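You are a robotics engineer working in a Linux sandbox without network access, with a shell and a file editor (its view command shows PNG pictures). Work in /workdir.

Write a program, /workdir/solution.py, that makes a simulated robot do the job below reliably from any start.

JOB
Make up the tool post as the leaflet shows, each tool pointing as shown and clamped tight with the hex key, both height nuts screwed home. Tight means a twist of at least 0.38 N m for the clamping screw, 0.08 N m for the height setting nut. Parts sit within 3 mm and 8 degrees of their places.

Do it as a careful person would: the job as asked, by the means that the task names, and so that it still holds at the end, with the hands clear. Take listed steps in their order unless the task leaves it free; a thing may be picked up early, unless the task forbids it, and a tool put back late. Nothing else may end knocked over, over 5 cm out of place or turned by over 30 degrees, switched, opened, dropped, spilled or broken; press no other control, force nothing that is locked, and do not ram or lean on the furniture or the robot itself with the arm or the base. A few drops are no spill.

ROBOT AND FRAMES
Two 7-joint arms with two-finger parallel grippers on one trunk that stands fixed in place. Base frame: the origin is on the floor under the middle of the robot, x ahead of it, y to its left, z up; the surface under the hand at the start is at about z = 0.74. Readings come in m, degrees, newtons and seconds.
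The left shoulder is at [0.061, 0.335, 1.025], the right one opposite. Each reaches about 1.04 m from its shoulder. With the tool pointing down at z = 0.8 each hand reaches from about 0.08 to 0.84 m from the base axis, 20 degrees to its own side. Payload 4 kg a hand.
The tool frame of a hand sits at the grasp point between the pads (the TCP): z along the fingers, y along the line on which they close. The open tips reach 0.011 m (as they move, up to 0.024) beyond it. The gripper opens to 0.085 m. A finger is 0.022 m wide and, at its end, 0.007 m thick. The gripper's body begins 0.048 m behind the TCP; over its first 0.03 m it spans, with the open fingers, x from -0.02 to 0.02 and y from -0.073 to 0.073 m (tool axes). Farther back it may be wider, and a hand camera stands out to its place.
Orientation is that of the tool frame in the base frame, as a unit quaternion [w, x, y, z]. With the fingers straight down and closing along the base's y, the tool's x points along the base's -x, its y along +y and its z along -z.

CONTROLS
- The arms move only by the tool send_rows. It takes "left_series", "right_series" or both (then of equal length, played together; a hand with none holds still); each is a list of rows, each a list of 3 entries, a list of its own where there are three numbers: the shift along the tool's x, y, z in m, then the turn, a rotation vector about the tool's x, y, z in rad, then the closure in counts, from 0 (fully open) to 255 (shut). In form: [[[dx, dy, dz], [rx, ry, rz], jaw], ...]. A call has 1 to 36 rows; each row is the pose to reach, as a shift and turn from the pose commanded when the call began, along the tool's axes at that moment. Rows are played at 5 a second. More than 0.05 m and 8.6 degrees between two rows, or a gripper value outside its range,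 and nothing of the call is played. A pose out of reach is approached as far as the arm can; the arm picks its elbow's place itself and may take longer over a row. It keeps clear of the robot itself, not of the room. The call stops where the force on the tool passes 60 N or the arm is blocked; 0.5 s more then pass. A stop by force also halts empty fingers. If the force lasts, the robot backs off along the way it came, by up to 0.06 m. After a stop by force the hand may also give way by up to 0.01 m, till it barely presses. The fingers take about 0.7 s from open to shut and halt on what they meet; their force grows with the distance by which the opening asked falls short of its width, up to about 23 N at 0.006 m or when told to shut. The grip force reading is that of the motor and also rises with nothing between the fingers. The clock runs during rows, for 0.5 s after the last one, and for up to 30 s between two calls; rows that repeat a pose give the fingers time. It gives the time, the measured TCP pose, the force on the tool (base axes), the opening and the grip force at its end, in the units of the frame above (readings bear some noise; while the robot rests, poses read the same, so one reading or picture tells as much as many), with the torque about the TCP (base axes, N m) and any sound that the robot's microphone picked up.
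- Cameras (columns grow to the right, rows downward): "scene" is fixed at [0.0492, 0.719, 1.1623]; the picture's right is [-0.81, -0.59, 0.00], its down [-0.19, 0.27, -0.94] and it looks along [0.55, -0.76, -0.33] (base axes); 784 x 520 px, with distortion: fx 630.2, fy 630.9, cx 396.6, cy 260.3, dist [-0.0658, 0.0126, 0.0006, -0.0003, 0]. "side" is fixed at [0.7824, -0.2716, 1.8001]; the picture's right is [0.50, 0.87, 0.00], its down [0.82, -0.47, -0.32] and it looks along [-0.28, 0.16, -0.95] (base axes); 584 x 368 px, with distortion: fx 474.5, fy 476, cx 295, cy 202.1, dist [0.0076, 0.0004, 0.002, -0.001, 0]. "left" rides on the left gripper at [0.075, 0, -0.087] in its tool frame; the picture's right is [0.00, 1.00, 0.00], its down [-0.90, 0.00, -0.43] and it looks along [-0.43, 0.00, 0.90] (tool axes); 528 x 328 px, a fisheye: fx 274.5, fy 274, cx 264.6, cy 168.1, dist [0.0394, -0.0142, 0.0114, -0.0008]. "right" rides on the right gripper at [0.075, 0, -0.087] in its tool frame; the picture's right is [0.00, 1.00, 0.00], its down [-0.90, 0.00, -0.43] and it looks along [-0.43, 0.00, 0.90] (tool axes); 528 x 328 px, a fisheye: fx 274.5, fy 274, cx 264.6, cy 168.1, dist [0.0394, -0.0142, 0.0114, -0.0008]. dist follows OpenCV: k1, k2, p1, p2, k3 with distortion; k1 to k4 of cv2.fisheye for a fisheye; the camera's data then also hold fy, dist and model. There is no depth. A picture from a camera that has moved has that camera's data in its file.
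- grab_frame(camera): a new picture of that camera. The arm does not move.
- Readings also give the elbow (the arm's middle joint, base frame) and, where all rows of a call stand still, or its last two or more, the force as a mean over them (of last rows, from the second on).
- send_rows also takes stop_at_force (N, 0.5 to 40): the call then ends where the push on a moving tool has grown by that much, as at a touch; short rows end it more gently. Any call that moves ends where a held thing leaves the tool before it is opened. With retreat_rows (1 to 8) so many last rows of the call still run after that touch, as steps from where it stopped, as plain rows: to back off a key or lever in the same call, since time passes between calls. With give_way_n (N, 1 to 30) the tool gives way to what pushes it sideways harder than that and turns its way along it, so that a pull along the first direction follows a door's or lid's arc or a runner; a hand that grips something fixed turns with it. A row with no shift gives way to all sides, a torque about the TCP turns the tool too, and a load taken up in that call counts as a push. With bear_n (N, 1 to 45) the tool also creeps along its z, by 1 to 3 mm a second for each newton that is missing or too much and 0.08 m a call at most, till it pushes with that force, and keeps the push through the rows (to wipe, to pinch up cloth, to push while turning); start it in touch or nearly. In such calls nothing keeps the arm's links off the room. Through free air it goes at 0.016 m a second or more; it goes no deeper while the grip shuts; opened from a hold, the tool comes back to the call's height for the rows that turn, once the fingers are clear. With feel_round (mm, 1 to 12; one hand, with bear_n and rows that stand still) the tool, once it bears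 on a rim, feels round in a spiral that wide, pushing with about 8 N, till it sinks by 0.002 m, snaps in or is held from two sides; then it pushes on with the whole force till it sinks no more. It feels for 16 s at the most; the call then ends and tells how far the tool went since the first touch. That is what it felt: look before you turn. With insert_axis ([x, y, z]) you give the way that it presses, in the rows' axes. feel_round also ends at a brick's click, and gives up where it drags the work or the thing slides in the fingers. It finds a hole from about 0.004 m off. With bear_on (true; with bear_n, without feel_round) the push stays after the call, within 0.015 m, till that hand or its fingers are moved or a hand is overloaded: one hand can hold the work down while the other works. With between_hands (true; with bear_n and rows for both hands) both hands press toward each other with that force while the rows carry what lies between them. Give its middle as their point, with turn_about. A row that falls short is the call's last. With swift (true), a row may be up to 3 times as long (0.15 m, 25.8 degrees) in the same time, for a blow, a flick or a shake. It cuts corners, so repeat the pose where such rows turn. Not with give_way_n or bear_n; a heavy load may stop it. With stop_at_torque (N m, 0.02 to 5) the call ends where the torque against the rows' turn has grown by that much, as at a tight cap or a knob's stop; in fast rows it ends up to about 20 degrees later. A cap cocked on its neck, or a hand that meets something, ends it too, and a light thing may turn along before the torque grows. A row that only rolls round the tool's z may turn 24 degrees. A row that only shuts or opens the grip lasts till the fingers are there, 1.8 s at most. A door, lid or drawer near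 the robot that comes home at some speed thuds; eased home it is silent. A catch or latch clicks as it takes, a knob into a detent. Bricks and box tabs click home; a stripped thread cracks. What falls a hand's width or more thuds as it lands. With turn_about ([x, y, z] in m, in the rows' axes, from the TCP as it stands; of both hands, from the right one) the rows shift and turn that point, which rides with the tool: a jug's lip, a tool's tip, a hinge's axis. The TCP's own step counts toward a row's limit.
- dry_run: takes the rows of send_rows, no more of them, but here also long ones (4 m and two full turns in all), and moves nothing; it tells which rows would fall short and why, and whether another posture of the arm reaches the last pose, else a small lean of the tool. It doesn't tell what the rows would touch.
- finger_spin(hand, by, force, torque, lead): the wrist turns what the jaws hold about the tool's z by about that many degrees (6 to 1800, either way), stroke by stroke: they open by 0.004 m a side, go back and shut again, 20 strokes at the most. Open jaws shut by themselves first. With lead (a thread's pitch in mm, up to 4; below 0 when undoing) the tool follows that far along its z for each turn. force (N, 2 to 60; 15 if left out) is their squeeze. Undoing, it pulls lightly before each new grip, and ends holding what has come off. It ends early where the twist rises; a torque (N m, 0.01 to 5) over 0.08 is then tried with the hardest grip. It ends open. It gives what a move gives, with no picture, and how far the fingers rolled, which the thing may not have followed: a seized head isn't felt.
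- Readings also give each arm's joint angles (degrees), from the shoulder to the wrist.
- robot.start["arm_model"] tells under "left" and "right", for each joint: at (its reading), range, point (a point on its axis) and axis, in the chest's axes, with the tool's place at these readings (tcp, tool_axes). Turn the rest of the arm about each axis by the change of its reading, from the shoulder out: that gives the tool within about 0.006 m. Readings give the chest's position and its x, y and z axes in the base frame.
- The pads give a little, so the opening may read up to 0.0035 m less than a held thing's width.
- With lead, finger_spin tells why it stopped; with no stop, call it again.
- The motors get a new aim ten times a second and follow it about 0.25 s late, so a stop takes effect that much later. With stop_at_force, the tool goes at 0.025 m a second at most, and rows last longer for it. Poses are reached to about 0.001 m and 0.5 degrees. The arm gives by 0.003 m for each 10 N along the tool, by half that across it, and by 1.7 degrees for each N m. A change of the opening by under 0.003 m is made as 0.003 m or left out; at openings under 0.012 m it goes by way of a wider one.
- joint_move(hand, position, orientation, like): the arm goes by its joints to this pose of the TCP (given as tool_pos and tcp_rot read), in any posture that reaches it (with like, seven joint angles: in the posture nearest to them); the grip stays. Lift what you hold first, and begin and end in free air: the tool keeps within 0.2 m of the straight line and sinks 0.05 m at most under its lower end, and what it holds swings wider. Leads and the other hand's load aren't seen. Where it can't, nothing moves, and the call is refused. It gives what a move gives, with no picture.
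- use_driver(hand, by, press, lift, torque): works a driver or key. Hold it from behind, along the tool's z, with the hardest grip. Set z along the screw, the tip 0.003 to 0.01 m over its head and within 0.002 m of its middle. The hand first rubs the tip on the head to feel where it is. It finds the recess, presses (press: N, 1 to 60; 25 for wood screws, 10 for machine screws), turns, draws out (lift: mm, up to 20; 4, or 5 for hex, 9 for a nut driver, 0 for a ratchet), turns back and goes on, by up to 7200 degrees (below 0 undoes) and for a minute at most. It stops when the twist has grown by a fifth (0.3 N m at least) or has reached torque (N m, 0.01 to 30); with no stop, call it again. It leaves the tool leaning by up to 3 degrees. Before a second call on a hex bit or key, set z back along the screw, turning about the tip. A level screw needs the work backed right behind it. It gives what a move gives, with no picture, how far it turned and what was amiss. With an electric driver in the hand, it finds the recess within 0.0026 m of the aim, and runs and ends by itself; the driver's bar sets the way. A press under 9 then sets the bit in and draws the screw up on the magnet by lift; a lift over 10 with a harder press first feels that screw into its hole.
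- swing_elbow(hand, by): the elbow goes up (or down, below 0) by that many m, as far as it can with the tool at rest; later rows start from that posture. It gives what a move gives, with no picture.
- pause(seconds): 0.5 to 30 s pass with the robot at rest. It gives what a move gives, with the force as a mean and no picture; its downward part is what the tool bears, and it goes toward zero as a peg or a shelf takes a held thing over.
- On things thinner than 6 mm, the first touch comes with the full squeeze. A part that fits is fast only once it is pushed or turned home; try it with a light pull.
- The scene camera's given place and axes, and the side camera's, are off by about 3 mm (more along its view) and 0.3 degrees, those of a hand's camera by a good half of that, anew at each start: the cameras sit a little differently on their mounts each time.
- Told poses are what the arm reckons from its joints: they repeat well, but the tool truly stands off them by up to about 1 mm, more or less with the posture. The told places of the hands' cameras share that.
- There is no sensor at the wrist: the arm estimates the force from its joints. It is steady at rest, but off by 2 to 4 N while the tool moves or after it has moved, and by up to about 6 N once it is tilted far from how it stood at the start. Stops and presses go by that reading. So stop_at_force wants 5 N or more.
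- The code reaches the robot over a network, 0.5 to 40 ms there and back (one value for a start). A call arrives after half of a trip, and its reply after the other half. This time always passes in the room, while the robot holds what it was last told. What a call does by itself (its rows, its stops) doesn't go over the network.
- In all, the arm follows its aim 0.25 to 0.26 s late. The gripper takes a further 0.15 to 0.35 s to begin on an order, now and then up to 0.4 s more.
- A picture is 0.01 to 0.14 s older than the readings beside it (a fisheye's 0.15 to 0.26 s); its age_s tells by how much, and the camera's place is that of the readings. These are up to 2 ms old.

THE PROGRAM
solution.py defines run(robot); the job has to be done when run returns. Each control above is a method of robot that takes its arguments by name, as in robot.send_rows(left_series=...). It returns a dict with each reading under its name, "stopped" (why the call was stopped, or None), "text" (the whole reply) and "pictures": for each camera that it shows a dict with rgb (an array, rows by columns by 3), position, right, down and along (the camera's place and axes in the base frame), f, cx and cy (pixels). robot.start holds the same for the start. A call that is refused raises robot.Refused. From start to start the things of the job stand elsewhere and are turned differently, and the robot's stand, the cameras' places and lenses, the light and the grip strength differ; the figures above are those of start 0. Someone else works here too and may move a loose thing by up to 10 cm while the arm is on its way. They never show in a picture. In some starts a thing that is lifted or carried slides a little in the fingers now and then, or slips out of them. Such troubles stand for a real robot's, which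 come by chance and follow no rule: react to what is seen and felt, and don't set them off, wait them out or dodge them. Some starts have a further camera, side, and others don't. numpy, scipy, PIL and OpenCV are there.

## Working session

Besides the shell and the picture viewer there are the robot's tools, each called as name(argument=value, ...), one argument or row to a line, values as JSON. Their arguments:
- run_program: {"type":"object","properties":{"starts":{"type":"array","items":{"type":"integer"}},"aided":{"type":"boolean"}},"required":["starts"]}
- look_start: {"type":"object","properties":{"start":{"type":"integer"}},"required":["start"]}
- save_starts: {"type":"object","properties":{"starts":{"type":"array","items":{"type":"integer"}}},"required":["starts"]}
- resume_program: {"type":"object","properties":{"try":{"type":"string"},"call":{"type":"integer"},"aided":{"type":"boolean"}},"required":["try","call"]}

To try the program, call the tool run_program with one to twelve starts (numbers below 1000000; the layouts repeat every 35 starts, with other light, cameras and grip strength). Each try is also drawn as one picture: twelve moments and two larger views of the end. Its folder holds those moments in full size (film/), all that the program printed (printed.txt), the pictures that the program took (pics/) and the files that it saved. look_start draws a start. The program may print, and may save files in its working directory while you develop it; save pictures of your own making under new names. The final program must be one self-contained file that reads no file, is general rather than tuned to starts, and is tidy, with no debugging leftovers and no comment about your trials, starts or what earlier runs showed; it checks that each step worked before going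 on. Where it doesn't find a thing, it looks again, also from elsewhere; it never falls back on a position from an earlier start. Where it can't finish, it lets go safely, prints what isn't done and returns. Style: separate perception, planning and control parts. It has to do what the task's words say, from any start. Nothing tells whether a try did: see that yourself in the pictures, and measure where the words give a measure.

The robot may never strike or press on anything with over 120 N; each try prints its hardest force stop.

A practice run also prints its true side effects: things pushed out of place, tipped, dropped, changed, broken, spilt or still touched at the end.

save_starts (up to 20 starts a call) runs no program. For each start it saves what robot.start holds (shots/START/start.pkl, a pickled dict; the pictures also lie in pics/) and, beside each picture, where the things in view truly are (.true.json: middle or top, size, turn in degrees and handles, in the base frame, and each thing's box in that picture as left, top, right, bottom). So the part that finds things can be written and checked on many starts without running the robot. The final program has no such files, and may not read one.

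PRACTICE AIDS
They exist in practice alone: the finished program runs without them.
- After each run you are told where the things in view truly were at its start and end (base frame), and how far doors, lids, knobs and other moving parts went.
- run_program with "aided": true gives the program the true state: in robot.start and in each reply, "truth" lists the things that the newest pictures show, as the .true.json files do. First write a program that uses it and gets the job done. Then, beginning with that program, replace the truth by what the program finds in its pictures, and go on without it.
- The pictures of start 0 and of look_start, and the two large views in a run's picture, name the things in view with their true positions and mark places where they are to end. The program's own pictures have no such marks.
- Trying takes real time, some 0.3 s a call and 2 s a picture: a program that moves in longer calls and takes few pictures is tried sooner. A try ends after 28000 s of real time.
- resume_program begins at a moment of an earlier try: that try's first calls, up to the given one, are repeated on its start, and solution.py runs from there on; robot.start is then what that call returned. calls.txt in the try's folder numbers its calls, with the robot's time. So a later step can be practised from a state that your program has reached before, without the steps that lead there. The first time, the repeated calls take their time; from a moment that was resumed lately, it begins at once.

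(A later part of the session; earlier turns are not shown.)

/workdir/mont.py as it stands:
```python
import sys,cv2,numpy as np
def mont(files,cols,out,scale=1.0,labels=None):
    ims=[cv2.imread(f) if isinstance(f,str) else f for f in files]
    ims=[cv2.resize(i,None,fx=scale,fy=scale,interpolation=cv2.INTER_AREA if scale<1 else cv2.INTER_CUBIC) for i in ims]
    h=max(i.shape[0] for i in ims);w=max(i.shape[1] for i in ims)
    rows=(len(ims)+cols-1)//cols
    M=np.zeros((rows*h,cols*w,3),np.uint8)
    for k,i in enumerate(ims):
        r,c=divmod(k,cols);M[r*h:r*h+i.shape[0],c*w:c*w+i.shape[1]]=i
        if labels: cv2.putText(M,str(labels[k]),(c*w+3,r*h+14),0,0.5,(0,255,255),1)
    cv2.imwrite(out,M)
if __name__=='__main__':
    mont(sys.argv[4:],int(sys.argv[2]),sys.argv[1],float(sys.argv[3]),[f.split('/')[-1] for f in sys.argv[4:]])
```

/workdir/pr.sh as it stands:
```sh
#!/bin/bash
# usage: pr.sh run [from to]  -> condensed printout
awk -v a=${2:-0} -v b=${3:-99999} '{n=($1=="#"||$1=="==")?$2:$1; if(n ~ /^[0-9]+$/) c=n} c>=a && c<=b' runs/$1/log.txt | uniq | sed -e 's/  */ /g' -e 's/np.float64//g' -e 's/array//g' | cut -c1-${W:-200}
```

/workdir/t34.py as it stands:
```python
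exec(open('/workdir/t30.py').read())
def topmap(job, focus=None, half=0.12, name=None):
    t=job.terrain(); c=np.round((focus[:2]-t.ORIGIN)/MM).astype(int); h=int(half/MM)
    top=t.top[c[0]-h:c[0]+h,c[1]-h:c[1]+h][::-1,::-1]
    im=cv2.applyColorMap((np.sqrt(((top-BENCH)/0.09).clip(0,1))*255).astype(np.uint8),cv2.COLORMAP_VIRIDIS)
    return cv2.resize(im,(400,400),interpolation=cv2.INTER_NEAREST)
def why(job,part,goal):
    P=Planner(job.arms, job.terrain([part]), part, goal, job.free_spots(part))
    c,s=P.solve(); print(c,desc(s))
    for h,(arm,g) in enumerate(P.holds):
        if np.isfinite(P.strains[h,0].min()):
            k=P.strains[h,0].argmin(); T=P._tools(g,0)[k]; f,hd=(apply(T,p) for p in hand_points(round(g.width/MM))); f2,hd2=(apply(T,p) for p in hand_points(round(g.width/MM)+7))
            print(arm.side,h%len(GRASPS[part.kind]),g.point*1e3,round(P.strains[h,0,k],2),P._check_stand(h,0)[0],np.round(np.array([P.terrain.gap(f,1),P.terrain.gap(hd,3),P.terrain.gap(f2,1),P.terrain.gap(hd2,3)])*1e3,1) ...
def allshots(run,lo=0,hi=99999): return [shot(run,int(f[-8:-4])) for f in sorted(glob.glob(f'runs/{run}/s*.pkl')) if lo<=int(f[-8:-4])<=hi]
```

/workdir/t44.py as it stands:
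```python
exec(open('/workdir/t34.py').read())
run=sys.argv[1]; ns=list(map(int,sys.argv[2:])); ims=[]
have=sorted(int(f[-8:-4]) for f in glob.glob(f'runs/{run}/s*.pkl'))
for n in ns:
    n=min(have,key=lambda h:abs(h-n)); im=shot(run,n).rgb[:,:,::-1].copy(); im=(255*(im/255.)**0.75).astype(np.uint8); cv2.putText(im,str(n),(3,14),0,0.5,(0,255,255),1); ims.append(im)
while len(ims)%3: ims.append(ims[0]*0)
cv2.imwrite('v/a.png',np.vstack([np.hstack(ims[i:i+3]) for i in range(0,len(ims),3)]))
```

```bash
cd /workdir && grep -H "left the tool\|thud" runs/04[17]_start*/log.txt | cut -c1-220; W=230 ./pr.sh 047_start18 700 900 | head -120
```

```text
runs/041_start1/log.txt:  # 164 269.2 send_rows ['heard: thud', 'stopped in row 1 (right hand): the held thing left the tool'] [ 2.9  0.9 -0.8]
runs/041_start1/log.txt:  # 203 326.1 send_rows ['stopped in row 18 (right hand): the held thing left the tool'] [1.8 0.8 0.3]
runs/041_start4/log.txt:  # 278 437.7 send_rows ['stopped in row 1 (left hand): the held thing left the tool'] [ 0.5 -0.3  1.4]
runs/041_start6/log.txt:  # 1036 3008.9 send_rows ['stopped in row 4 (left hand): the held thing left the tool'] [ 0.2 -1.4  1.8]
runs/047_start13/log.txt:  # 338 590.8 send_rows ['stopped in row 4 (right hand): the held thing left the tool'] [-0.8 -0.3 -1.3]
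runs/047_start18/log.txt:  # 779 2066.7 send_rows ['stopped in row 15 (left hand): the held thing left the tool'] [ 1.3 -1.4  0.4]
runs/047_start8/log.txt:  # 1083 2737.9 send_rows ['stopped in row 4 (right hand): the held thing left the tool'] [-0.8  0.1  2.3]
 703 standing [ 0.62 -0.84 1.04] [ 0.99 -4.39 -2.95] 0.7 TRUE [ 0.71 0.06 -3.16] yaw 18.0 -16 tilt 91 85.6 
 707 key grip 5.9 [ 2. -3.1 0.4] 
 712 DRIFT left tool [-0. -0.3 0.5 -1. ]
== 712 tighten the far left screw 0 t 1968.0 wall 1599 cpu 128
 712 plan key 0.13 place l g0 tilt0
 718 block [-0.13 -0.12 0. ] 0.75 
 718 tip [ 0.3 -0.6 42.15] [0.28 0.59 0.74 0.47 0.48 0.49] 
 # 720 1978.6 send_rows ['stopped in row 8 (left hand): force'] [ 0.4 -1.5 1.2]
 # 721 1979.9 send_rows ['stopped in row 4 (left hand): force'] [ 0.3 -0.8 0.4]
 721 rim 1.15 error [ 0.06 -0.64 0. ] [ 0.54 -0.63 -0. ] [-0.43 0.04 43.3 ] 
 725 lap 0 [-0.59 0.64 0.71] [ 1.1 -2. 5.7] 5.9 0.19 
 726 lap 1 [-0.45 0.55 0.41] [-1. -0.8 5.2] 5.9 0.13 
 727 lap 2 [-0.3 0.66 0.31] [ 2.3 -2.4 6. ] 5.9 0.04 
 728 lap 3 [-0.02 0.5 0.31] [ 1.5 -4.4 4.7] 5.9 0.03 
 729 lap 4 [-0.13 0.21 0.4 ] [ 2.5 -3.3 5.2] 5.9 0.07 
 730 lap 5 [ 0.04 -0.07 0.51] [ 3.2 -3. 5.6] 5.9 0.11 
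 731 lap 6 [ 0.15 -0.03 2.21] [ 1.1 -4.2 3.1] 5.9 0.09 
 735 key grip 5.9 [ 0.3 1.3 -0.1] 
 736 wrench 2 0.03 [-1.2 -1.6 0.4] 5.9 0.03 
 737 wrench 4 0.11 [ 1.1 -1.8 0.2] 5.9 -0.04 
 738 wrench 6 0.11 [-0.2 -2.5 0.4] 5.9 -0.09 
 739 wrench 8 0.19 [ 0. -4.1 -0.5] 5.9 -0.09 
 740 wrench 10 0.23 [ 0.5 -4.6 2.1] 5.9 -0.15 
 741 wrench 12 0.29 [ 0.9 -5.6 0.6] 5.9 -0.11 
 742 wrench 14 0.3 [ 1.2 -5.7 1.4] 5.9 0.06 
 743 wrench 16 0.49 [ 4.7 -8.2 0.4] 5.9 -0.09 
 744 wrench 18 0.54 [ 4.7 -9.1 2.7] 5.9 0.03 
 745 wrench 20 0.51 [ 4.6 -8.8 3.7] 5.9 0.11 
 746 wrench 22 0.61 [ 5.1 -10.6 6.1] 5.9 0.06 
 747 wrench 24 0.59 [ 5.3 -10.2 5.2] 5.9 0.14 
 748 wrench 26 0.7 [ 5.6 -12.4 7.3] 5.9 0.19 
 749 wrench 28 0.58 [ 4.1 -10.5 8.8] 5.9 0.29 
 750 wrench 30 0.63 [ 3. -11.7 9.1] 5.9 0.22 
 751 wrench 32 0.62 [ 5.6 -11.2 11.8] 5.9 0.42 
 752 wrench 34 1.12 [ 7.5 -17.2 10.3] 6.3 0.67 
 753 ease 0.74 [ 8.5 -13.2 9.6] 5.9 
 754 ease 0.63 [ 5.4 -11.2 11.1] 5.9 
 755 ease 0.41 [ 0.7 -7.7 12.2] 5.9 
 756 ease 0.45 [ 2.3 -8. 8.6] 5.9 
 757 ease 0.35 [-0.2 -6.7 10. ] 6.3 
 758 ease 0.3 [ 1.2 -5.3 8.7] 6.3 
 759 ease 0.28 [ 2.7 -4.5 8.1] 6.3 
 760 ease 0.2 [ 0.1 -3.9 11.6] 6.3 
 769 standing [0.52 0.62 1.02] [ 5.34 -4.42 -2.58] 0.73 TRUE [ 0.38 -0.2 -3.12] yaw 20.0 -8 tilt 90 85.5 
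 773 key grip 5.9 [ 1.9 -2.6 1.1] 
 778 DRIFT near left screw [ 0.2 0. -0.2 0. ]; left holder [0.1 1. 0.2 1. ]; left tool [0.2 0.7 0.5 1. ]; right spindle [-0.4 0. -0. 0. ]; left spindle [ 0.4 1. -0.1 1. ]; far left screw [ 0.2 1.1 -0.2 0. ]
== 778 tighten the far right screw 0 t 2063.1 wall 1681 cpu 130
 778 plan key 6.54 pass r g25 tilt25 @[ 0.56 -0. 0.97] | place r g25 tilt0
 # 779 2066.7 send_rows ['stopped in row 15 (left hand): the held thing left the tool'] [ 1.3 -1.4 0.4]
tighten the far right screw: a key is not where it should be
== 780 tighten the far right screw 1 t 2066.7 wall 1685 cpu 130
 798 found [('key', ([506.76, 137.95, 749.17]), (0.74))] {} 
 798 plan key inf 
 805 inspect key [ 0.54 -1.79 0.87] 0.56 TRUE [ -0.52 7.57 -11.72] yaw -148.0 118 tilt 153 82.0 
 805 plan key inf 
tighten the far right screw: a key is not where it should be
== 806 tighten the far right screw 2 t 2097.1 wall 1707 cpu 136
 825 found [('key', ([507.42, 136.16, 751.51]), (0.79))] {} 
 825 plan key inf 
 832 inspect key [ 0.12 -0.1 0.16] 0.82 TRUE [ 1. 7.66 -5.45] yaw -148.0 126 tilt 153 81.4 
 832 plan key inf 
tighten the far right screw: a key is not where it should be
== 833 tighten the far right screw 3 t 2126.4 wall 1728 cpu 141
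 852 found [('key', ([507.43, 136.09, 751.58]), (0.79))] {} 
 852 plan key inf 
 859 inspect key [-0.04 -0.04 0.08] 0.82 TRUE [ 1.14 7.67 -5.45] yaw -148.0 126 tilt 153 81.3 
 859 plan key inf 
tighten the far right screw: a key is not where it should be
== 860 tighten the far right screw 4 t 2155.2 wall 1749 cpu 146
 879 found [('key', ([507.5 , 136. , 751.46]), (0.79))] {} 
 879 plan key inf 
 886 inspect key [-0.09 0.02 0.45] 0.82 TRUE [ 1.11 7.7 -5.6 ] yaw -148.0 126 tilt 153 81.4 
 886 plan key 10.74 pick l g24 tilt28 | pass r g0 tilt65 @[ 0.57 -0. 0.97] | place r g0 tilt0
 889 hover [-0.29 0.14 -0.09] 0.85 TRUE [ 1.43 7.52 -5.53] yaw -148.0 126 tilt 153 81.4 
 891 missed [0.67 0.82 2.48] 0.0 [1.2 0.3 4.6] 
tighten the far right screw: the fingers did not get hold of the key
== 894 tighten the far right screw 5 t 2193.6 wall 1774 cpu 152
 894 plan key 12.17 pick l g23 tilt28 | pass r g0 tilt65 @[0.46 0.03 0.97] | place r g0 tilt0
```

```bash
cd /workdir && cat src/84_key.py src/86_shove.py
```

```text
KEY_DOWN = pose(rotation=rot(Y, 90)) @ pose([-0.0327, 0, -0.0917])    # the key, standing on its short end
SOCKET_DEPTH, LEVER = 0.0047, 0.055
TIGHT = 0.7    # N m on the key; well over what is asked for, as the arm feels it only roughly


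class Tightener(Fitter):
    """Work with the hex key."""

    key_used = False

    def head(self, seat):
        return apply(self.place(seat), 0.028 * Z)

    def key_poses(self, seat, height):
        return [pose(self.head(seat) + height * Z, rot(Z, yaw)) @ KEY_DOWN for yaw in range(0, 360, 15)]

    def can_drive(self, arm, seat, shift=0.0):
        return arm.reach.slack(pose(self.head(seat) + 0.065 * Z + shift, DOWN)) > 0.011

    def take_key(self, arm, seat):
        key = self.spare(KEYS, self.head(seat))
        if self.other(arm).held is key and self.other(arm).grasp is GRASPS[KEYS][0]:
            self.return_key()
        if not self.key_used:
            self.inspect(self.arm_near(key.middle), key)
            self.world.note_key_home(key)
            self.key_used = True
        self.bring(key, Goal(self.key_poses(seat, 0.005), fitting_leads(KEYS), 0.015 * Z, arm))

    def return_key(self):
        key, home = self.spare(KEYS, self.world.block.middle), self.world.key_home

        def at_home():
            return np.linalg.norm(apply(key.T - home, KEY.corners), axis=1).max() < 0.025

        if key not in self.loose() or not at_home():
            step = self.bring(key, Goal([home], resting_leads(KEYS)))
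            self.put_down(step.arm, step.T)
        self.inspect(self.arm_near(key.middle), key)
        if not at_home():
            raise Trouble('the key does not lie in its place')

    def tighten(self, seat):
        """Each screw falls to the arm that is nearer to the block if that one reaches it, so the key seldom changes hands."""
        arm = self.arm_near(self.world.home[:3, 3])
        if not all(self.can_drive(arm, s) for s in SCREW_SEATS if s.side == seat.side):
            arm = self.arm_near(self.head(seat))
        self.take_key(arm, seat)
        key, axis = arm.held, self.engage(arm, seat)
        arm.glide(turned(arm.T, rot(Z, 4), axis), turn=2, rest=2)
        self.stand_key(arm, axis)
        tool = key.T @ arm.grasp.T
        self.grip_key(arm, key, turned(tool, rot(tool[:3, 1], -math.degrees(LEVER / 0.27)), axis + 0.3 * Z))
        twist = self.wrench(arm, axis)
        self.stand_key(arm, axis)
        self.withdraw_key(arm, key, axis)
        if twist < TIGHT:
            raise Trouble('the key did not get the screw tight')

    def aim_key(self, arm, seat):
        """Find a screw's head and the key's tip by sight, and their heights by a touch on the head's rim.

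        Gives the head, and the tip in the tool frame. Two pictures a quarter turn apart show how far the camera is off.
        """
        tools = [T @ arm.grasp.T for T in self.key_poses(seat, 0.02)]
        tool, views = tools[np.argmin(abs(arm.reach.posture(tools)[2] + 20))], []
        for turn in (0, 90):
            self.go(arm, turned(tool, rot(Z, turn), tool[:3, 3]))
            views.append(arm.look())
        self.sight(views[1])
        heads = [find_head(view, self.place(seat)) for view in views]
        if heads[0] is None or heads[1] is None:
            raise Trouble('the screw is not to be seen')
        tip = find_key_tip(views, apply(inverse(arm.grasp.T) @ inverse(KEY_DOWN), np.zeros(3)))
        if tip is not None and arm.width < arm.grasp.width + 0.0008:
            error = np.r_[np.linalg.solve((views[1].tool - views[0].tool)[:2, :2], (heads[1] - heads[0])[:2]), 0]
            head, tip = heads[1] - arm.T[:3, :3] @ error, tip - error
            rim = shifted(arm.T, head + 0.004 * arm.T[:3, 1] - apply(arm.T, tip))
            arm.glide(shifted(rim, 0.008 * Z), step=0.006)
            arm.push(shifted(rim, -0.007 * Z), 5, step=0.002)
            longer, ray = (arm.T - rim)[2, 3], tip - CAMERA[:3, 3]
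            note('rim', longer / MM, 'error', error / MM, (head - self.head(seat)) / MM, (tip + longer * ray / ray[2]) / MM)
            arm.move(0.002 * Z)
            if abs(longer) < 0.005:
                return head, tip + longer * ray / ray[2]
        arm.move(0.02 * Z)
        self.set_down(arm)

    def engage(self, arm, seat):
        """Press the key's short end on a screw and roll it, in widening circles, until it sinks in; gives the head."""
        head, tip = self.aim_key(arm, seat)
        start = shifted(arm.T, head - apply(arm.T, tip))
        for height in (0.002, 0.0003):
            arm.glide(shifted(start, height * Z), step=0.002, rest=1)
        for lap in range(23):
            aim = shifted(start, (arm.T - start)[2, 3] * Z)
            radius = (0.6 + 0.4 * (lap // 8)) * MM
            arm.play([shifted(turned(aim, rot(Z, -8 * lap - k), head), radius * level(51.4 * k) * (k < 8))
                      for k in range(1, 9)], bear_n=5)
            sunk = head - apply(arm.T, tip)
            note('lap', lap, sunk / MM, arm.force, arm.width / MM, arm.reading('moment')[2])
            if sunk[2] > 0.002:
                return head
        arm.move(0.02 * Z, step=0.004)
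        raise Trouble('the key did not get into the screw')

    def stand_key(self, arm, axis):
        """Let go of the key, which stays standing in its screw."""
        key = arm.held
        key.T = pose(axis - SOCKET_DEPTH * Z, rot(Z, heading(np.cross(arm.T[:3, 1], -Z)))) @ KEY_DOWN
        arm.release()

    def grip_key(self, arm, key, tool):
        arm.glide(tool, step=0.01, rest=2)
        taken = arm.take(key, GRASPS[KEYS][0])
        note('key grip', arm.width / MM, arm.force)
        if not taken:
            arm.release()
            arm.move(0.03 * Z)
            raise Missing(key)

    def withdraw_key(self, arm, key, axis):
        """See how the key leans in its screw, take it squarely by the bend again, and draw it out."""
        arm.move(0.025 * Z)
        tip, across = axis - SOCKET_DEPTH * Z, key.T[:3, 1]
        views = [view for sign in BOTH for view in self.close_views(arm, key.middle, 1, 0.16, unit(sign * across + 0.3 * Z))]
        fits = [Part(KEYS, turned(key.T, rot(Z, yaw) @ rot(across, lean), tip)) for yaw in (-6, 0, 6) for lean in (0, -4)]
        for fit in fits:
            refit(fit, views, 1.5, 2, self.world.bodies([key]), (6, 4, 2.5, 1.5))
        best = max(fits, key=lambda fit: fit.match)
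        note('standing', (apply(best.T @ inverse(KEY_DOWN), np.zeros(3)) - tip) / MM, np.degrees(rotvec((inverse(key.T) @ best.T)[:3, :3])), best.match, view=views[0], bodies=[best])
        key.T, tip = best.T, apply(best.T @ inverse(KEY_DOWN), np.zeros(3))
        if best.match < KEYS.seen:
            raise Missing(key)
        tool = key.T @ GRASPS[KEYS][0].T
        tool = turned(tool, spin(swing(tool[:3, 1], tool[:3, 1] * [1, 1, 0])), tool[:3, 3])
        self.go(arm, shifted(tool, 0.03 * Z), 0.018)
        self.grip_key(arm, key, tool)
        arm.grip = arm.first_grip = inverse(arm.grasp.T)
        arm.glide(turned(arm.T, spin(swing(arm.T[:3, 2], -Z)), tip), turn=1.5)
        for turn in (0, 3, -6, 3):
            arm.glide(turned(arm.T, rot(Z, turn), tip), turn=2)
            if not arm.move(0.012 * Z, step=0.002, stop_at_force=9):
                break
        arm.move(0.012 * Z)

    def wrench(self, arm, axis):
        """Turn the key by its long arm until the screw holds against it; gives the twist that was felt."""
        start, width, idle = arm.T, arm.width, arm.force
        for turn in range(2, 76, 2):
            arm.glide(turned(start, rot(Z, -turn), axis), turn=1.5, rest=2)
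            pried = np.clip((arm.width - width) / 0.0015, 0, 1)
            twist = np.cross(arm.T[:3, 3] - axis, arm.force - idle)[2] + pried * 0.018 * arm.reading('grasp_force')
            note('wrench', turn, twist, arm.force - idle, arm.width / MM, arm.reading('moment')[2])
            if twist > TIGHT or arm.roll > 172 or np.linalg.norm((arm.force - idle)[:2]) > 18:
                break
        for _ in range(8):
            arm.glide(turned(arm.T, rot(Z, 3), axis), turn=2, rest=2)
            note('ease', np.cross(arm.T[:3, 3] - axis, arm.force - idle)[2], arm.force - idle, arm.width / MM)
            if np.cross(arm.T[:3, 3] - axis, arm.force - idle)[2] < 0.12:
                break
        return twist


GIVE = 0.012    # by how much the arm lags behind while it slides the block


class Mover(Tightener):
    """Drawing the block within reach of an upright hand, and putting it back."""

    rest_home = None

    def shove(self, body, face, distance, width, tilt, depth=0.0):
        """Slide a body along the x axis of `face` with two fingers, which bear on it at that pose `depth` above their tips."""
        way = np.sign(distance)
        bearing = pose(np.array([-11 * way, 0, tip_reach(width / MM)]) * MM - depth * Z)
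        touch = face @ pose(rotation=rot(Y, -tilt) @ DOWN) @ inverse(bearing)
        back, terrain = -way * 0.008 * face[:3, 0], self.terrain([body])
        choices = [(arm, shifted(touch @ pose(rotation=rot(Z, turn)), back)) for arm in self.arms for turn in (0, 180)]
        arm, start = min(choices, key=lambda choice: min(terrain.crowding(choice[1], width), 20) + sum(
            choice[0].reach.strain(shifted(choice[1], shift)) for shift in (0.03 * Z, distance * face[:3, 0])))
        self.go(arm, shifted(start, 0.03 * Z), width)
        if arm.push(start, 10, step=0.01) > 0.003:
            arm.move(0.03 * Z)
            raise Trouble(f'something is in the way of the hand by the {body.shape.name}')
        arm.glide(shifted(start, distance * face[:3, 0] - back), step=0.004, rest=5)
        note('shoved', arm.force, (arm.T - start)[:3, 3] / MM, distance / MM)
        moved = (arm.T - start)[:3, 3] @ face[:3, 0] - way * 0.008
        arm.move(2 * back + 0.004 * Z, step=0.005)
        arm.move(0.04 * Z)
        return arm, shifted(body.T, moved * face[:3, 0])

    def shove_block(self, distance):
        world = self.world
        face = world.block.T @ pose(np.array([41.9, 0, BLOCK_TOP] if distance < 0 else [-41.9, 0, 52]) * MM)
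        arm, T = self.shove(world.block, face, distance + math.copysign(GIVE, distance), 0.05, 22, 0.022 * (distance < 0))
        world.move_block(T)
        self.find_block_again(T[:3, 3])

    def shove_rest(self, distance):
        """Slide the key's rest, with the key on it, square to its long sides."""
        world, rest = self.world, self.world.rest
        across = rest.T @ pose(rotation=rot(Z, 90 * np.sign(rest.T[0, 1])))
        arm, T = self.shove(rest, across @ pose([-0.035 * np.sign(distance), 0, 0.003]), distance, 0.05, 0)
        for part in self.loose():
            if overlap(part, rest) > -0.003:
                part.T = T @ inverse(rest.T) @ part.T
        if world.key_home is not None:
            world.key_home = T @ inverse(rest.T) @ world.key_home
        rest.T = T
        refit(rest, self.close_views(arm, rest.middle, 2, 0.22), (4, 4, 0.1), (0, 0, 3), world.bodies([rest]), (9, 6, 3, 1.5))
        note('rest', (rest.T - T)[:3, 3] / MM, rest.match)

    def shortfall(self):
        """By how much the block stands too far off."""
        for pull in np.arange(0, 0.2, 0.003):
            shift = -pull * self.world.block.T[:3, 0]
            if all(any(self.can_drive(arm, seat, shift) for arm in self.arms) for seat in SCREW_SEATS):
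                return pull
        raise Trouble('the block is out of reach')

    def draw_in(self):
        world = self.world
        for _ in range(4):
            if not self.shortfall():
                return
            pull = max(self.shortfall() + 0.008, 0.012)
            zone = [Body(BLOCK, world.block.T @ pose(-d * X)) for d in np.arange(pull + 0.015, -0.03, -0.02)]
            push = self.rest_shift(zone[0])
            if push:
                zone += [Body(REST, shifted(world.rest.T, d * X)) for d in (-push - 0.01, 0.03)]
            for part in self.loose():
                if part.kind is not KEYS and not outside(apply(part.T, part.shape.skin), zone, 0.01).all():
                    self.lay_aside(part, zone)
            if push:
                self.rest_home = world.rest.T if self.rest_home is None else self.rest_home
                self.shove_rest(-push)
            self.shove_block(-pull)
        raise Trouble('the block did not come within reach')

    def rest_shift(self, block):
        """How far the key's rest has to give way to the block."""
        rest = self.world.rest
        if rest is None:
            return 0.0
        corners = apply(inverse(block.T) @ rest.T, REST.skin)
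        reach = corners[abs(corners[:, 1]) < 0.09, 0].max(initial=-1) + 0.06
        room = apply(rest.T, REST.corners)[:, 0].min() - self.world.front + 0.015
        return min(reach + 0.005, room) if reach > 0.008 else 0.0

    def push_back(self):
        world = self.world
        for _ in range(3):
            distance = (inverse(world.block.T) @ world.home)[0, 3]
            if distance < 0.02:
                break
            self.shove_block(distance)
        if self.rest_home is not None and np.linalg.norm((self.rest_home - world.rest.T)[:3, 3]) > 0.02:
            self.shove_rest(np.linalg.norm((self.rest_home - world.rest.T)[:3, 3]))
```

```bash
cd /workdir && ls runs/047_start18/o08* runs/047_start18/o09*; python3 mont.py v/a.png 3 1 runs/047_start18/o0805_inspect.jpg runs/047_start18/o0886_inspect.jpg runs/047_start18/o0889_hover.jpg; cp v/a.png v/b.png; python3 t44.py 047_start18 883 886 889; W=230 ./pr.sh 047_start18 894 999
```

```text
runs/047_start18/o0805_inspect.jpg
runs/047_start18/o0832_inspect.jpg
runs/047_start18/o0859_inspect.jpg
runs/047_start18/o0886_inspect.jpg
runs/047_start18/o0889_hover.jpg
runs/047_start18/o0902_inspect.jpg
runs/047_start18/o0905_hover.jpg
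== 894 tighten the far right screw 5 t 2193.6 wall 1774 cpu 152
 894 plan key 12.17 pick l g23 tilt28 | pass r g0 tilt65 @[0.46 0.03 0.97] | place r g0 tilt0
 902 inspect key [ 1.27 -0.49 0. ] 0.71 TRUE [ 0.52 8.41 -5.54] yaw -150.0 124 tilt 153 81.5 
 902 plan key 13.64 pick l g24 tilt28 | pass r g0 tilt65 @[ 0.57 -0. 0.97] | place r g0 tilt0
 905 hover [ 0.29 0.22 -0.05] 0.79 TRUE [ 0.3 8.13 -5.55] yaw -150.0 124 tilt 153 81.4 
 907 missed [0.53 0.58 2.58] 0.0 [0.7 0.9 3.8] 
tighten the far right screw: the fingers did not get hold of the key
== 910 take the left hand away 0 t 2214.1 wall 1784 cpu 153
== 914 take the right hand away 0 t 2219.6 wall 1787 cpu 153
Not done: tighten the far right screw, tighten the near right screw, put the key back, fit the left nut, fit the right nut, check the left spindle, check the right spindle, put the block back
== 923 take the left hand away 0 t 2235.6 wall 1794 cpu 154
== 924 take the right hand away 0 t 2235.6 wall 1795 cpu 154
VERDICT ['left nut [ 58.7 -245.1 -67.9] turn 0 tilt 0', 'right nut [ 58.7 -133.1 -67.9] turn 0 tilt 0'] wall 1797
```

View /workdir/v/b.png

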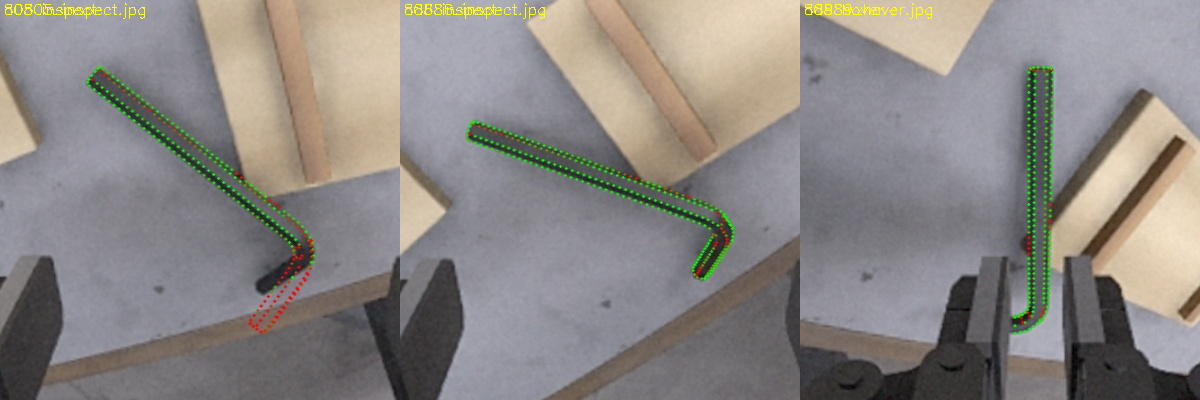

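View /workdir/v/a.png

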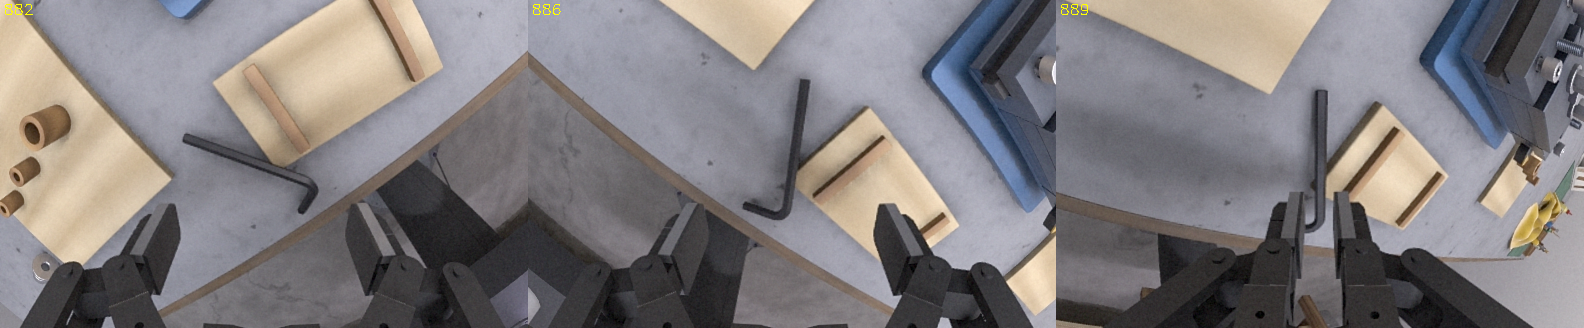

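```bash
cd /workdir && W=210 ./pr.sh 047_start19 0 470 | grep -v "^ # .*force'\] \[" | grep -v " block \[" | head -190
```

```text
== 0 find the things 0 t 0.0 wall 0 cpu 1
 72 survey {'screw': 1} 3 [756.36 80.01 740.42] 
== 73 draw the block within reach 0 t 93.1 wall 242 cpu 58
 73 plan holder 0.02 pick l g0 tilt0 | place l g0 tilt0
 81 inspect holder [-0.4 0.12 -0.85] 0.67 TRUE [-0.67 0.29 0.5 ] yaw -84.0 -84 tilt 0 0.1 
 81 plan holder 0.02 pick l g0 tilt0 | place l g0 tilt0
 84 hover [-0.32 0.44 0.07] 0.64 TRUE [-0.46 -0.16 0.48] yaw -84.0 -84 tilt 0 0.3 
 86 took 7.7 7.3 29.0 
 88 slid? 0.64 0.64 
 88 gauge [-0.05 -0.54 0.01] [-0.09 -0.28 -0.08] 0.64 TRUE [-0.42 0.44 0.31] yaw -84.0 -84 tilt 0 0.1 
 88 plan holder 0.01 place l g0 tilt0
 92 slid? 0.6 0.61 
 92 gauge [-0.17 0.34 -0.09] [-0.08 0.59 -0. ] 0.6 TRUE [ 0.08 -0.14 0.36] yaw 0.0 0 tilt 0 0.7 
 100 shoved [-0.9 0.7 0.6] [-54.04 -0.4 0.36] -46.41 
 108 rest [ 0.3 -0.21 -0.1 ] 0.81 
 113 shoved [16.9 0.9 7. ] [-114.59 1.24 13.02] -119.0 
== 128 fit the left plunger 0 t 219.3 wall 330 cpu 77
 128 plan plunger 3.44 pick l g1 tilt0 | place l g1 tilt0
 135 inspect plunger [-0.38 -0.01 -1.13] 0.74 TRUE [-0.23 -0.46 0.07] yaw -105.0 75 tilt 0 0.0 
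 135 plan plunger 3.44 pick l g1 tilt0 | place l g1 tilt0
 139 hover [-0.18 -1.21 0. ] 0.67 TRUE [-0.16 0.76 0.06] yaw -105.0 75 tilt 0 0.1 
 141 took 16.1 15.8 28.8 
 143 gauge [ 0.51 -0.52 0.22] [-0.06 -1.12 -0.65] 0.74 TRUE [-0.1 -0.37 0.77] yaw -105.0 76 tilt 0 1.1 
 143 plan plunger 3.01 place l g1 tilt0
 147 gauge [-0.4 -0.71 -0.18] [-0.09 0.9 0.61] 0.78 TRUE [-0.43 0.23 0.09] yaw 90.0 -90 tilt 1 0.9 
 149 insert [ 0.13 53.58 45.6 ] 0.58 
 150 deeper [ 0.23 50.87 45.62] [-2. 5.3 -1.6] 
 155 flush -0.01 [-0.6 4.2 0.5] 
 160 examine [ 0.16 -0. -0.03] 0.85 TRUE [-0.16 -0.89 -1.2 ] yaw 91.0 -90 tilt 0 0.4 
 160 warmth 0.94 
 161 DRIFT left plunger [ 0.2 -0. -0.9 1. ]
== 161 fit the right plunger 0 t 273.9 wall 368 cpu 81
 161 plan plunger 3.16 pick l g0 tilt1 | place l g0 tilt0
 168 inspect plunger [-0.34 1.08 -0.39] 0.71 TRUE [-0.38 -0.92 0.11] yaw -7.0 173 tilt 0 0.0 
 168 plan plunger 3.12 pick l g0 tilt0 | place l g0 tilt0
 172 hover [-0.41 0.12 -0. ] 0.67 TRUE [ 0.04 -0.81 0.12] yaw -7.0 174 tilt 0 0.1 
 174 took 16.1 15.8 28.1 
 176 gauge [-0.35 -0.74 -0.05] [-0. 0.39 -0.21] 0.87 TRUE [ 0.22 -0.78 -0.13] yaw -5.0 174 tilt 0 0.5 
 176 plan plunger 3.11 place l g0 tilt0
 180 gauge [-0.2 0.04 -0.08] [ 0.06 -0.34 -0.27] 0.83 TRUE [-0.79 0.12 -0.56] yaw -90.0 90 tilt 2 0.6 
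 182 insert [ -0.99 -61.54 47.01] 8.54 
 # 183 306.8 send_rows ['the left tool went since the first touch: [0.0008, 0.0102, -0.0005]', 'stopped in row 10 (left hand): it sank and bears again, or is held from two sides'] [-0.2 -1.4 -1.6]
 183 felt [ 0.47 -51.29 46.19] -1.71 
 185 deeper [ 0.04 -51.4 46.15] [-0.5 -0.6 -1.2] 
 190 flush 0.55 [-0.7 -1.6 0.2] 
 195 examine [ 0.05 -0.13 -0.02] 0.86 TRUE [-0.73 0.94 -1.21] yaw -90.0 91 tilt 0 0.2 
 195 warmth 0.96 
== 196 fit the left spindle 0 t 321.7 wall 406 cpu 84
 196 plan spindle 0.07 pick l g0 tilt0 | place l g0 tilt0
 202 inspect spindle [-0.49 0.36 -1.3 ] 0.59 TRUE [-0.13 -1.03 0.32] yaw -41.0 19 tilt 0 0.1 
 202 plan spindle 0.07 pick l g0 tilt0 | place l g0 tilt0
 206 hover [-0.1 -0.25 -0.01] 0.65 TRUE [-0.04 -0.79 0.33] yaw -41.0 139 tilt 0 0.1 
 208 took 14.0 13.9 29.2 
 210 gauge [-0.23 -0.61 -0.08] [-0.85 0.35 -0.15] 0.68 TRUE [-0.2 -0.72 0.85] yaw -41.0 139 tilt 1 0.9 
 210 plan spindle 0.01 place l g0 tilt0
 214 slid? 0.51 0.52 
 214 gauge [-0.41 0.28 -0.07] [ 0.02 -0.46 0.52] 0.51 TRUE [-1.08 -1.42 0.47] yaw -90.0 90 tilt 0 0.4 
 216 insert [ 0.01 21.42 72.98] 22.98 
 # 217 359.5 send_rows ['the left tool went since the first touch: [-0.0018, 0.0007, 0.0001]', 'stopped in row 10 (left hand): it sank and bears again, or is held from two sides'] [-1. 1. 0.3]
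 217 felt [ 0.29 21.54 47.31] -2.69 
 222 examine [-0.36 -0.76 -0.36] 0.71 TRUE [-1.04 0.03 0.01] yaw -90.0 90 tilt 0 1.6 
 222 turn 0.22 0.66 
== 223 fit the right spindle 0 t 364.8 wall 442 cpu 89
 223 plan spindle 0.12 pick l g2 tilt20 | place l g2 tilt19
 230 inspect spindle [-0.78 0.67 -1.71] 0.59 TRUE [-0.54 -0.59 0.36] yaw 68.0 68 tilt 0 0.0 
 230 plan spindle 0.1 pick l g2 tilt19 | place l g2 tilt19
 234 hover [-0.58 0.09 0.01] 0.79 TRUE [ 0.04 -0.71 0.35] yaw 68.0 -172 tilt 0 0.0 
 236 took 14.0 13.9 28.6 
 238 gauge [-0.03 -0.54 -0.02] [-0.08 0.62 0.09] 0.68 TRUE [ 0.53 -0.83 0.33] yaw 68.0 -172 tilt 0 0.6 
 238 plan spindle 0.01 place l g2 tilt19
 242 slid? 0.59 0.6 
 242 gauge [-0.44 0.16 -0.21] [-0.14 -0.33 -0.07] 0.59 TRUE [-1.26 -0.07 0.02] yaw -29.0 90 tilt 1 0.6 
 244 insert [ 0.6 -21.18 49.77] -0.23 
 249 examine [-0.08 -0.7 -0.08] 0.72 TRUE [-0.62 0.18 -0.25] yaw -29.0 90 tilt 0 0.8 
 249 turn -1.33 0.77 
 250 DRIFT right spindle [-0.1 0. -0. 1. ]
== 250 fit the left holder 0 t 406.4 wall 473 cpu 93
 250 plan holder 0.02 pick l g1 tilt0 | place l g1 tilt0
 256 inspect holder [ 1.72 -0.45 0.04] 0.63 TRUE [-0.74 0.45 0.48] yaw -1.0 -1 tilt 0 0.1 
 256 plan holder 0.02 pick l g1 tilt0 | place l g1 tilt0
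 260 hover [0.75 0.75 0.03] 0.06 TRUE [78.51 43.7 0.45] yaw 3.0 -1 tilt 0 0.1 
fit the left holder: a holder is not where it should be
== 261 fit the left holder 1 t 422.1 wall 489 cpu 96
 280 found [('holder', ([654.9 , 527.37, 767.67]), (0.69))] {'screw': 1} 
 280 plan holder 0.05 pick l g1 tilt1 | place l g1 tilt0
 286 inspect holder [-0.26 -0.73 -0.17] 0.67 TRUE [-0.66 0.37 0.54] yaw 3.0 3 tilt 0 0.1 
 286 plan holder 0.02 pick l g1 tilt0 | place l g1 tilt0
 290 hover [0.52 0.27 0.08] 0.67 TRUE [-1.17 0.16 0.48] yaw 3.0 3 tilt 0 0.2 
 292 took 7.7 7.3 28.8 
 294 gauge [-0.07 -0.71 -0. ] [ 0.1 -0.27 -0.04] 0.68 TRUE [-0.78 -0.09 0.79] yaw 3.0 3 tilt 0 0.2 
 294 plan holder 0.01 place l g1 tilt0
 298 slid? 0.59 0.59 
 298 gauge [-0.18 0.37 -0.06] [ 0.26 -0.18 0.21] 0.59 TRUE [ 0.14 -0.37 0.62] yaw 90.0 90 tilt 0 0.1 
 300 insert [-0.47 59.79 35.82] -0.48 
 306 height 0.27 [-2.9 0.1 7.9] 
 308 DRIFT left holder [-0.8 0. 0.2 1. ]
== 308 fit the right holder 0 t 486.1 wall 543 cpu 106
 308 plan holder inf 
 317 inspect holder [-0.32 0.42 -0.85] 0.67 TRUE [-0.63 2.38 4.12] yaw 52.0 52 tilt 11 11.0 
 317 plan holder inf 
 325 pushed [27.05 -7.25 0. ] [24.38 -6.72 -0.23] 
fit the right holder: a holder is not where it should be
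== 327 fit the right holder 1 t 521.3 wall 567 cpu 110
 348 found [('holder', ([835.13, -53.68, 768.26]), (0.63))] {'screw': 1} 
 348 plan holder 7.62 pick r g27 tilt44 | put r g27 tilt45 @[ 0.67 -0.32 0.74] | pick r g2 tilt18 | place r g2 tilt18
 355 inspect holder [-0.82 0.12 -0.69] 0.67 TRUE [-1.3 0.58 0.45] yaw 70.0 70 tilt 0 0.2 
 355 plan holder 7.62 pick r g27 tilt45 | put r g27 tilt45 @[ 0.67 -0.32 0.74] | pick r g2 tilt18 | place r g2 tilt18
 359 hover [ 1.01 -0.89 0.18] 0.66 TRUE [-2.32 1.5 0.26] yaw 70.0 70 tilt 0 0.3 
 361 took 34.7 35.0 28.6 
 363 gauge [-0.48 -0.7 -0.61] [-0.32 0.43 -0.14] 0.7 TRUE [-1.82 0.41 -0.13] yaw 70.0 70 tilt 0 0.9 
 363 plan holder 5.18 put r g27 tilt45 @[ 0.67 -0.32 0.74] | pick r g2 tilt18 | place r g2 tilt18
 367 slid? 0.48 0.59 
 367 gauge [0.56 0.34 0.47] [-0.43 -0.04 -0.62] 0.48 TRUE [-0.6 1.26 -1.97] yaw 0.0 0 tilt 7 0.9 
 371 plan holder 0.09 pick r g2 tilt18 | place r g2 tilt18
 378 inspect holder [0.55 1.42 0.07] 0.62 TRUE [-0.56 0.59 0.45] yaw 0.0 0 tilt 0 0.1 
 378 plan holder 0.09 pick r g2 tilt17 | place r g2 tilt18
 382 hover [ 0.32 -0.05 -0.04] 0.58 TRUE [-0.71 0.59 0.5 ] yaw 0.0 1 tilt 0 0.1 
 384 took 7.7 7.3 29.2 
 386 slid? 0.64 0.66 
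 386 gauge [-0.18 0.68 -0.12] [-0.34 0.22 0.13] 0.64 TRUE [-1.56 1.42 0.09] yaw 0.0 0 tilt 0 0.2 
 386 plan holder 0.01 place r g2 tilt18
 390 gauge [ 0.15 -0.25 0.11] [-0.24 -1.12 0.12] 0.67 TRUE [-1.24 1.21 0.27] yaw -91.0 -90 tilt 1 1.2 
 392 insert [ -0.22 -60.02 75.92] 39.62 
 # 393 648.7 send_rows ['the right tool went since the first touch: [0.0072, -0.0017, -0.004]'] [ 1.4 -3.6 3.6]
 393 felt [ 7.9 -61.39 71.74] 35.44 
 # 396 659.2 send_rows ['the right tool went since the first touch: [-0.0064, 0.0013, -0.0113]', 'stopped in row 10 (right hand): it sank and bears again, or is held from two sides'] [-0.2 -1.2 -5.8]
 396 felt [ -1.24 -61.34 60.04] 23.74 
fit the right holder: the holder did not go in
== 400 fit the right holder 2 t 663.6 wall 689 cpu 124
 400 plan holder 0.01 place r g2 tilt18
 404 slid? 0.54 0.6 
 404 gauge [0.11 0.3 0.07] [-0.89 1.11 4. ] 0.54 TRUE [-1.88 0.49 0.3 ] yaw -7.0 -4 tilt 2 1.0 
 408 plan holder 0.09 pick r g2 tilt18 | place r g2 tilt18
 415 inspect holder [-0.4 0.73 -0. ] 0.68 TRUE [-0.61 1.28 0.55] yaw -4.0 -4 tilt 0 0.1 
 415 plan holder 0.09 pick r g2 tilt17 | place r g2 tilt18
 419 hover [ 0.11 0.19 -0. ] 0.63 TRUE [-0.59 1.05 0.55] yaw -4.0 -3 tilt 0 0.1 
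 421 took 7.7 7.3 28.9 
 423 slid? 0.64 0.64 
 423 gauge [-0.55 0.47 -0.25] [0.18 0.38 0.35] 0.64 TRUE [-1.12 1.39 0.94] yaw -4.0 -3 tilt 0 0.4 
 423 plan holder 0.01 place r g2 tilt18
 427 slid? 0.63 0.69 
 427 gauge [ 0.63 -0.01 0.28] [-0.19 -0.67 -0.89] 0.63 TRUE [-0.21 0.86 0.31] yaw -91.0 -89 tilt 1 1.0 
 429 insert [ 0.21 -59.89 35.85] -0.45 
 437 height 0.39 [-1.7 2.9 6.7] 
 439 DRIFT right holder [-0.3 -1. 0.2 0. ]
== 439 fit the left tool 0 t 728.0 wall 737 cpu 132
 439 plan tool inf 
 447 inspect tool [-0.26 0.14 -0.66] 0.67 TRUE [-0. 0.03 -0.52] yaw 2.0 -88 tilt 0 0.1 
 447 plan tool inf 
 453 pushed [ -0. -52. 0.] [ -0.13 -49.49 0.62] 
fit the left tool: a tool is not where it should be
== 455 fit the left tool 1 t 752.8 wall 753 cpu 135
```

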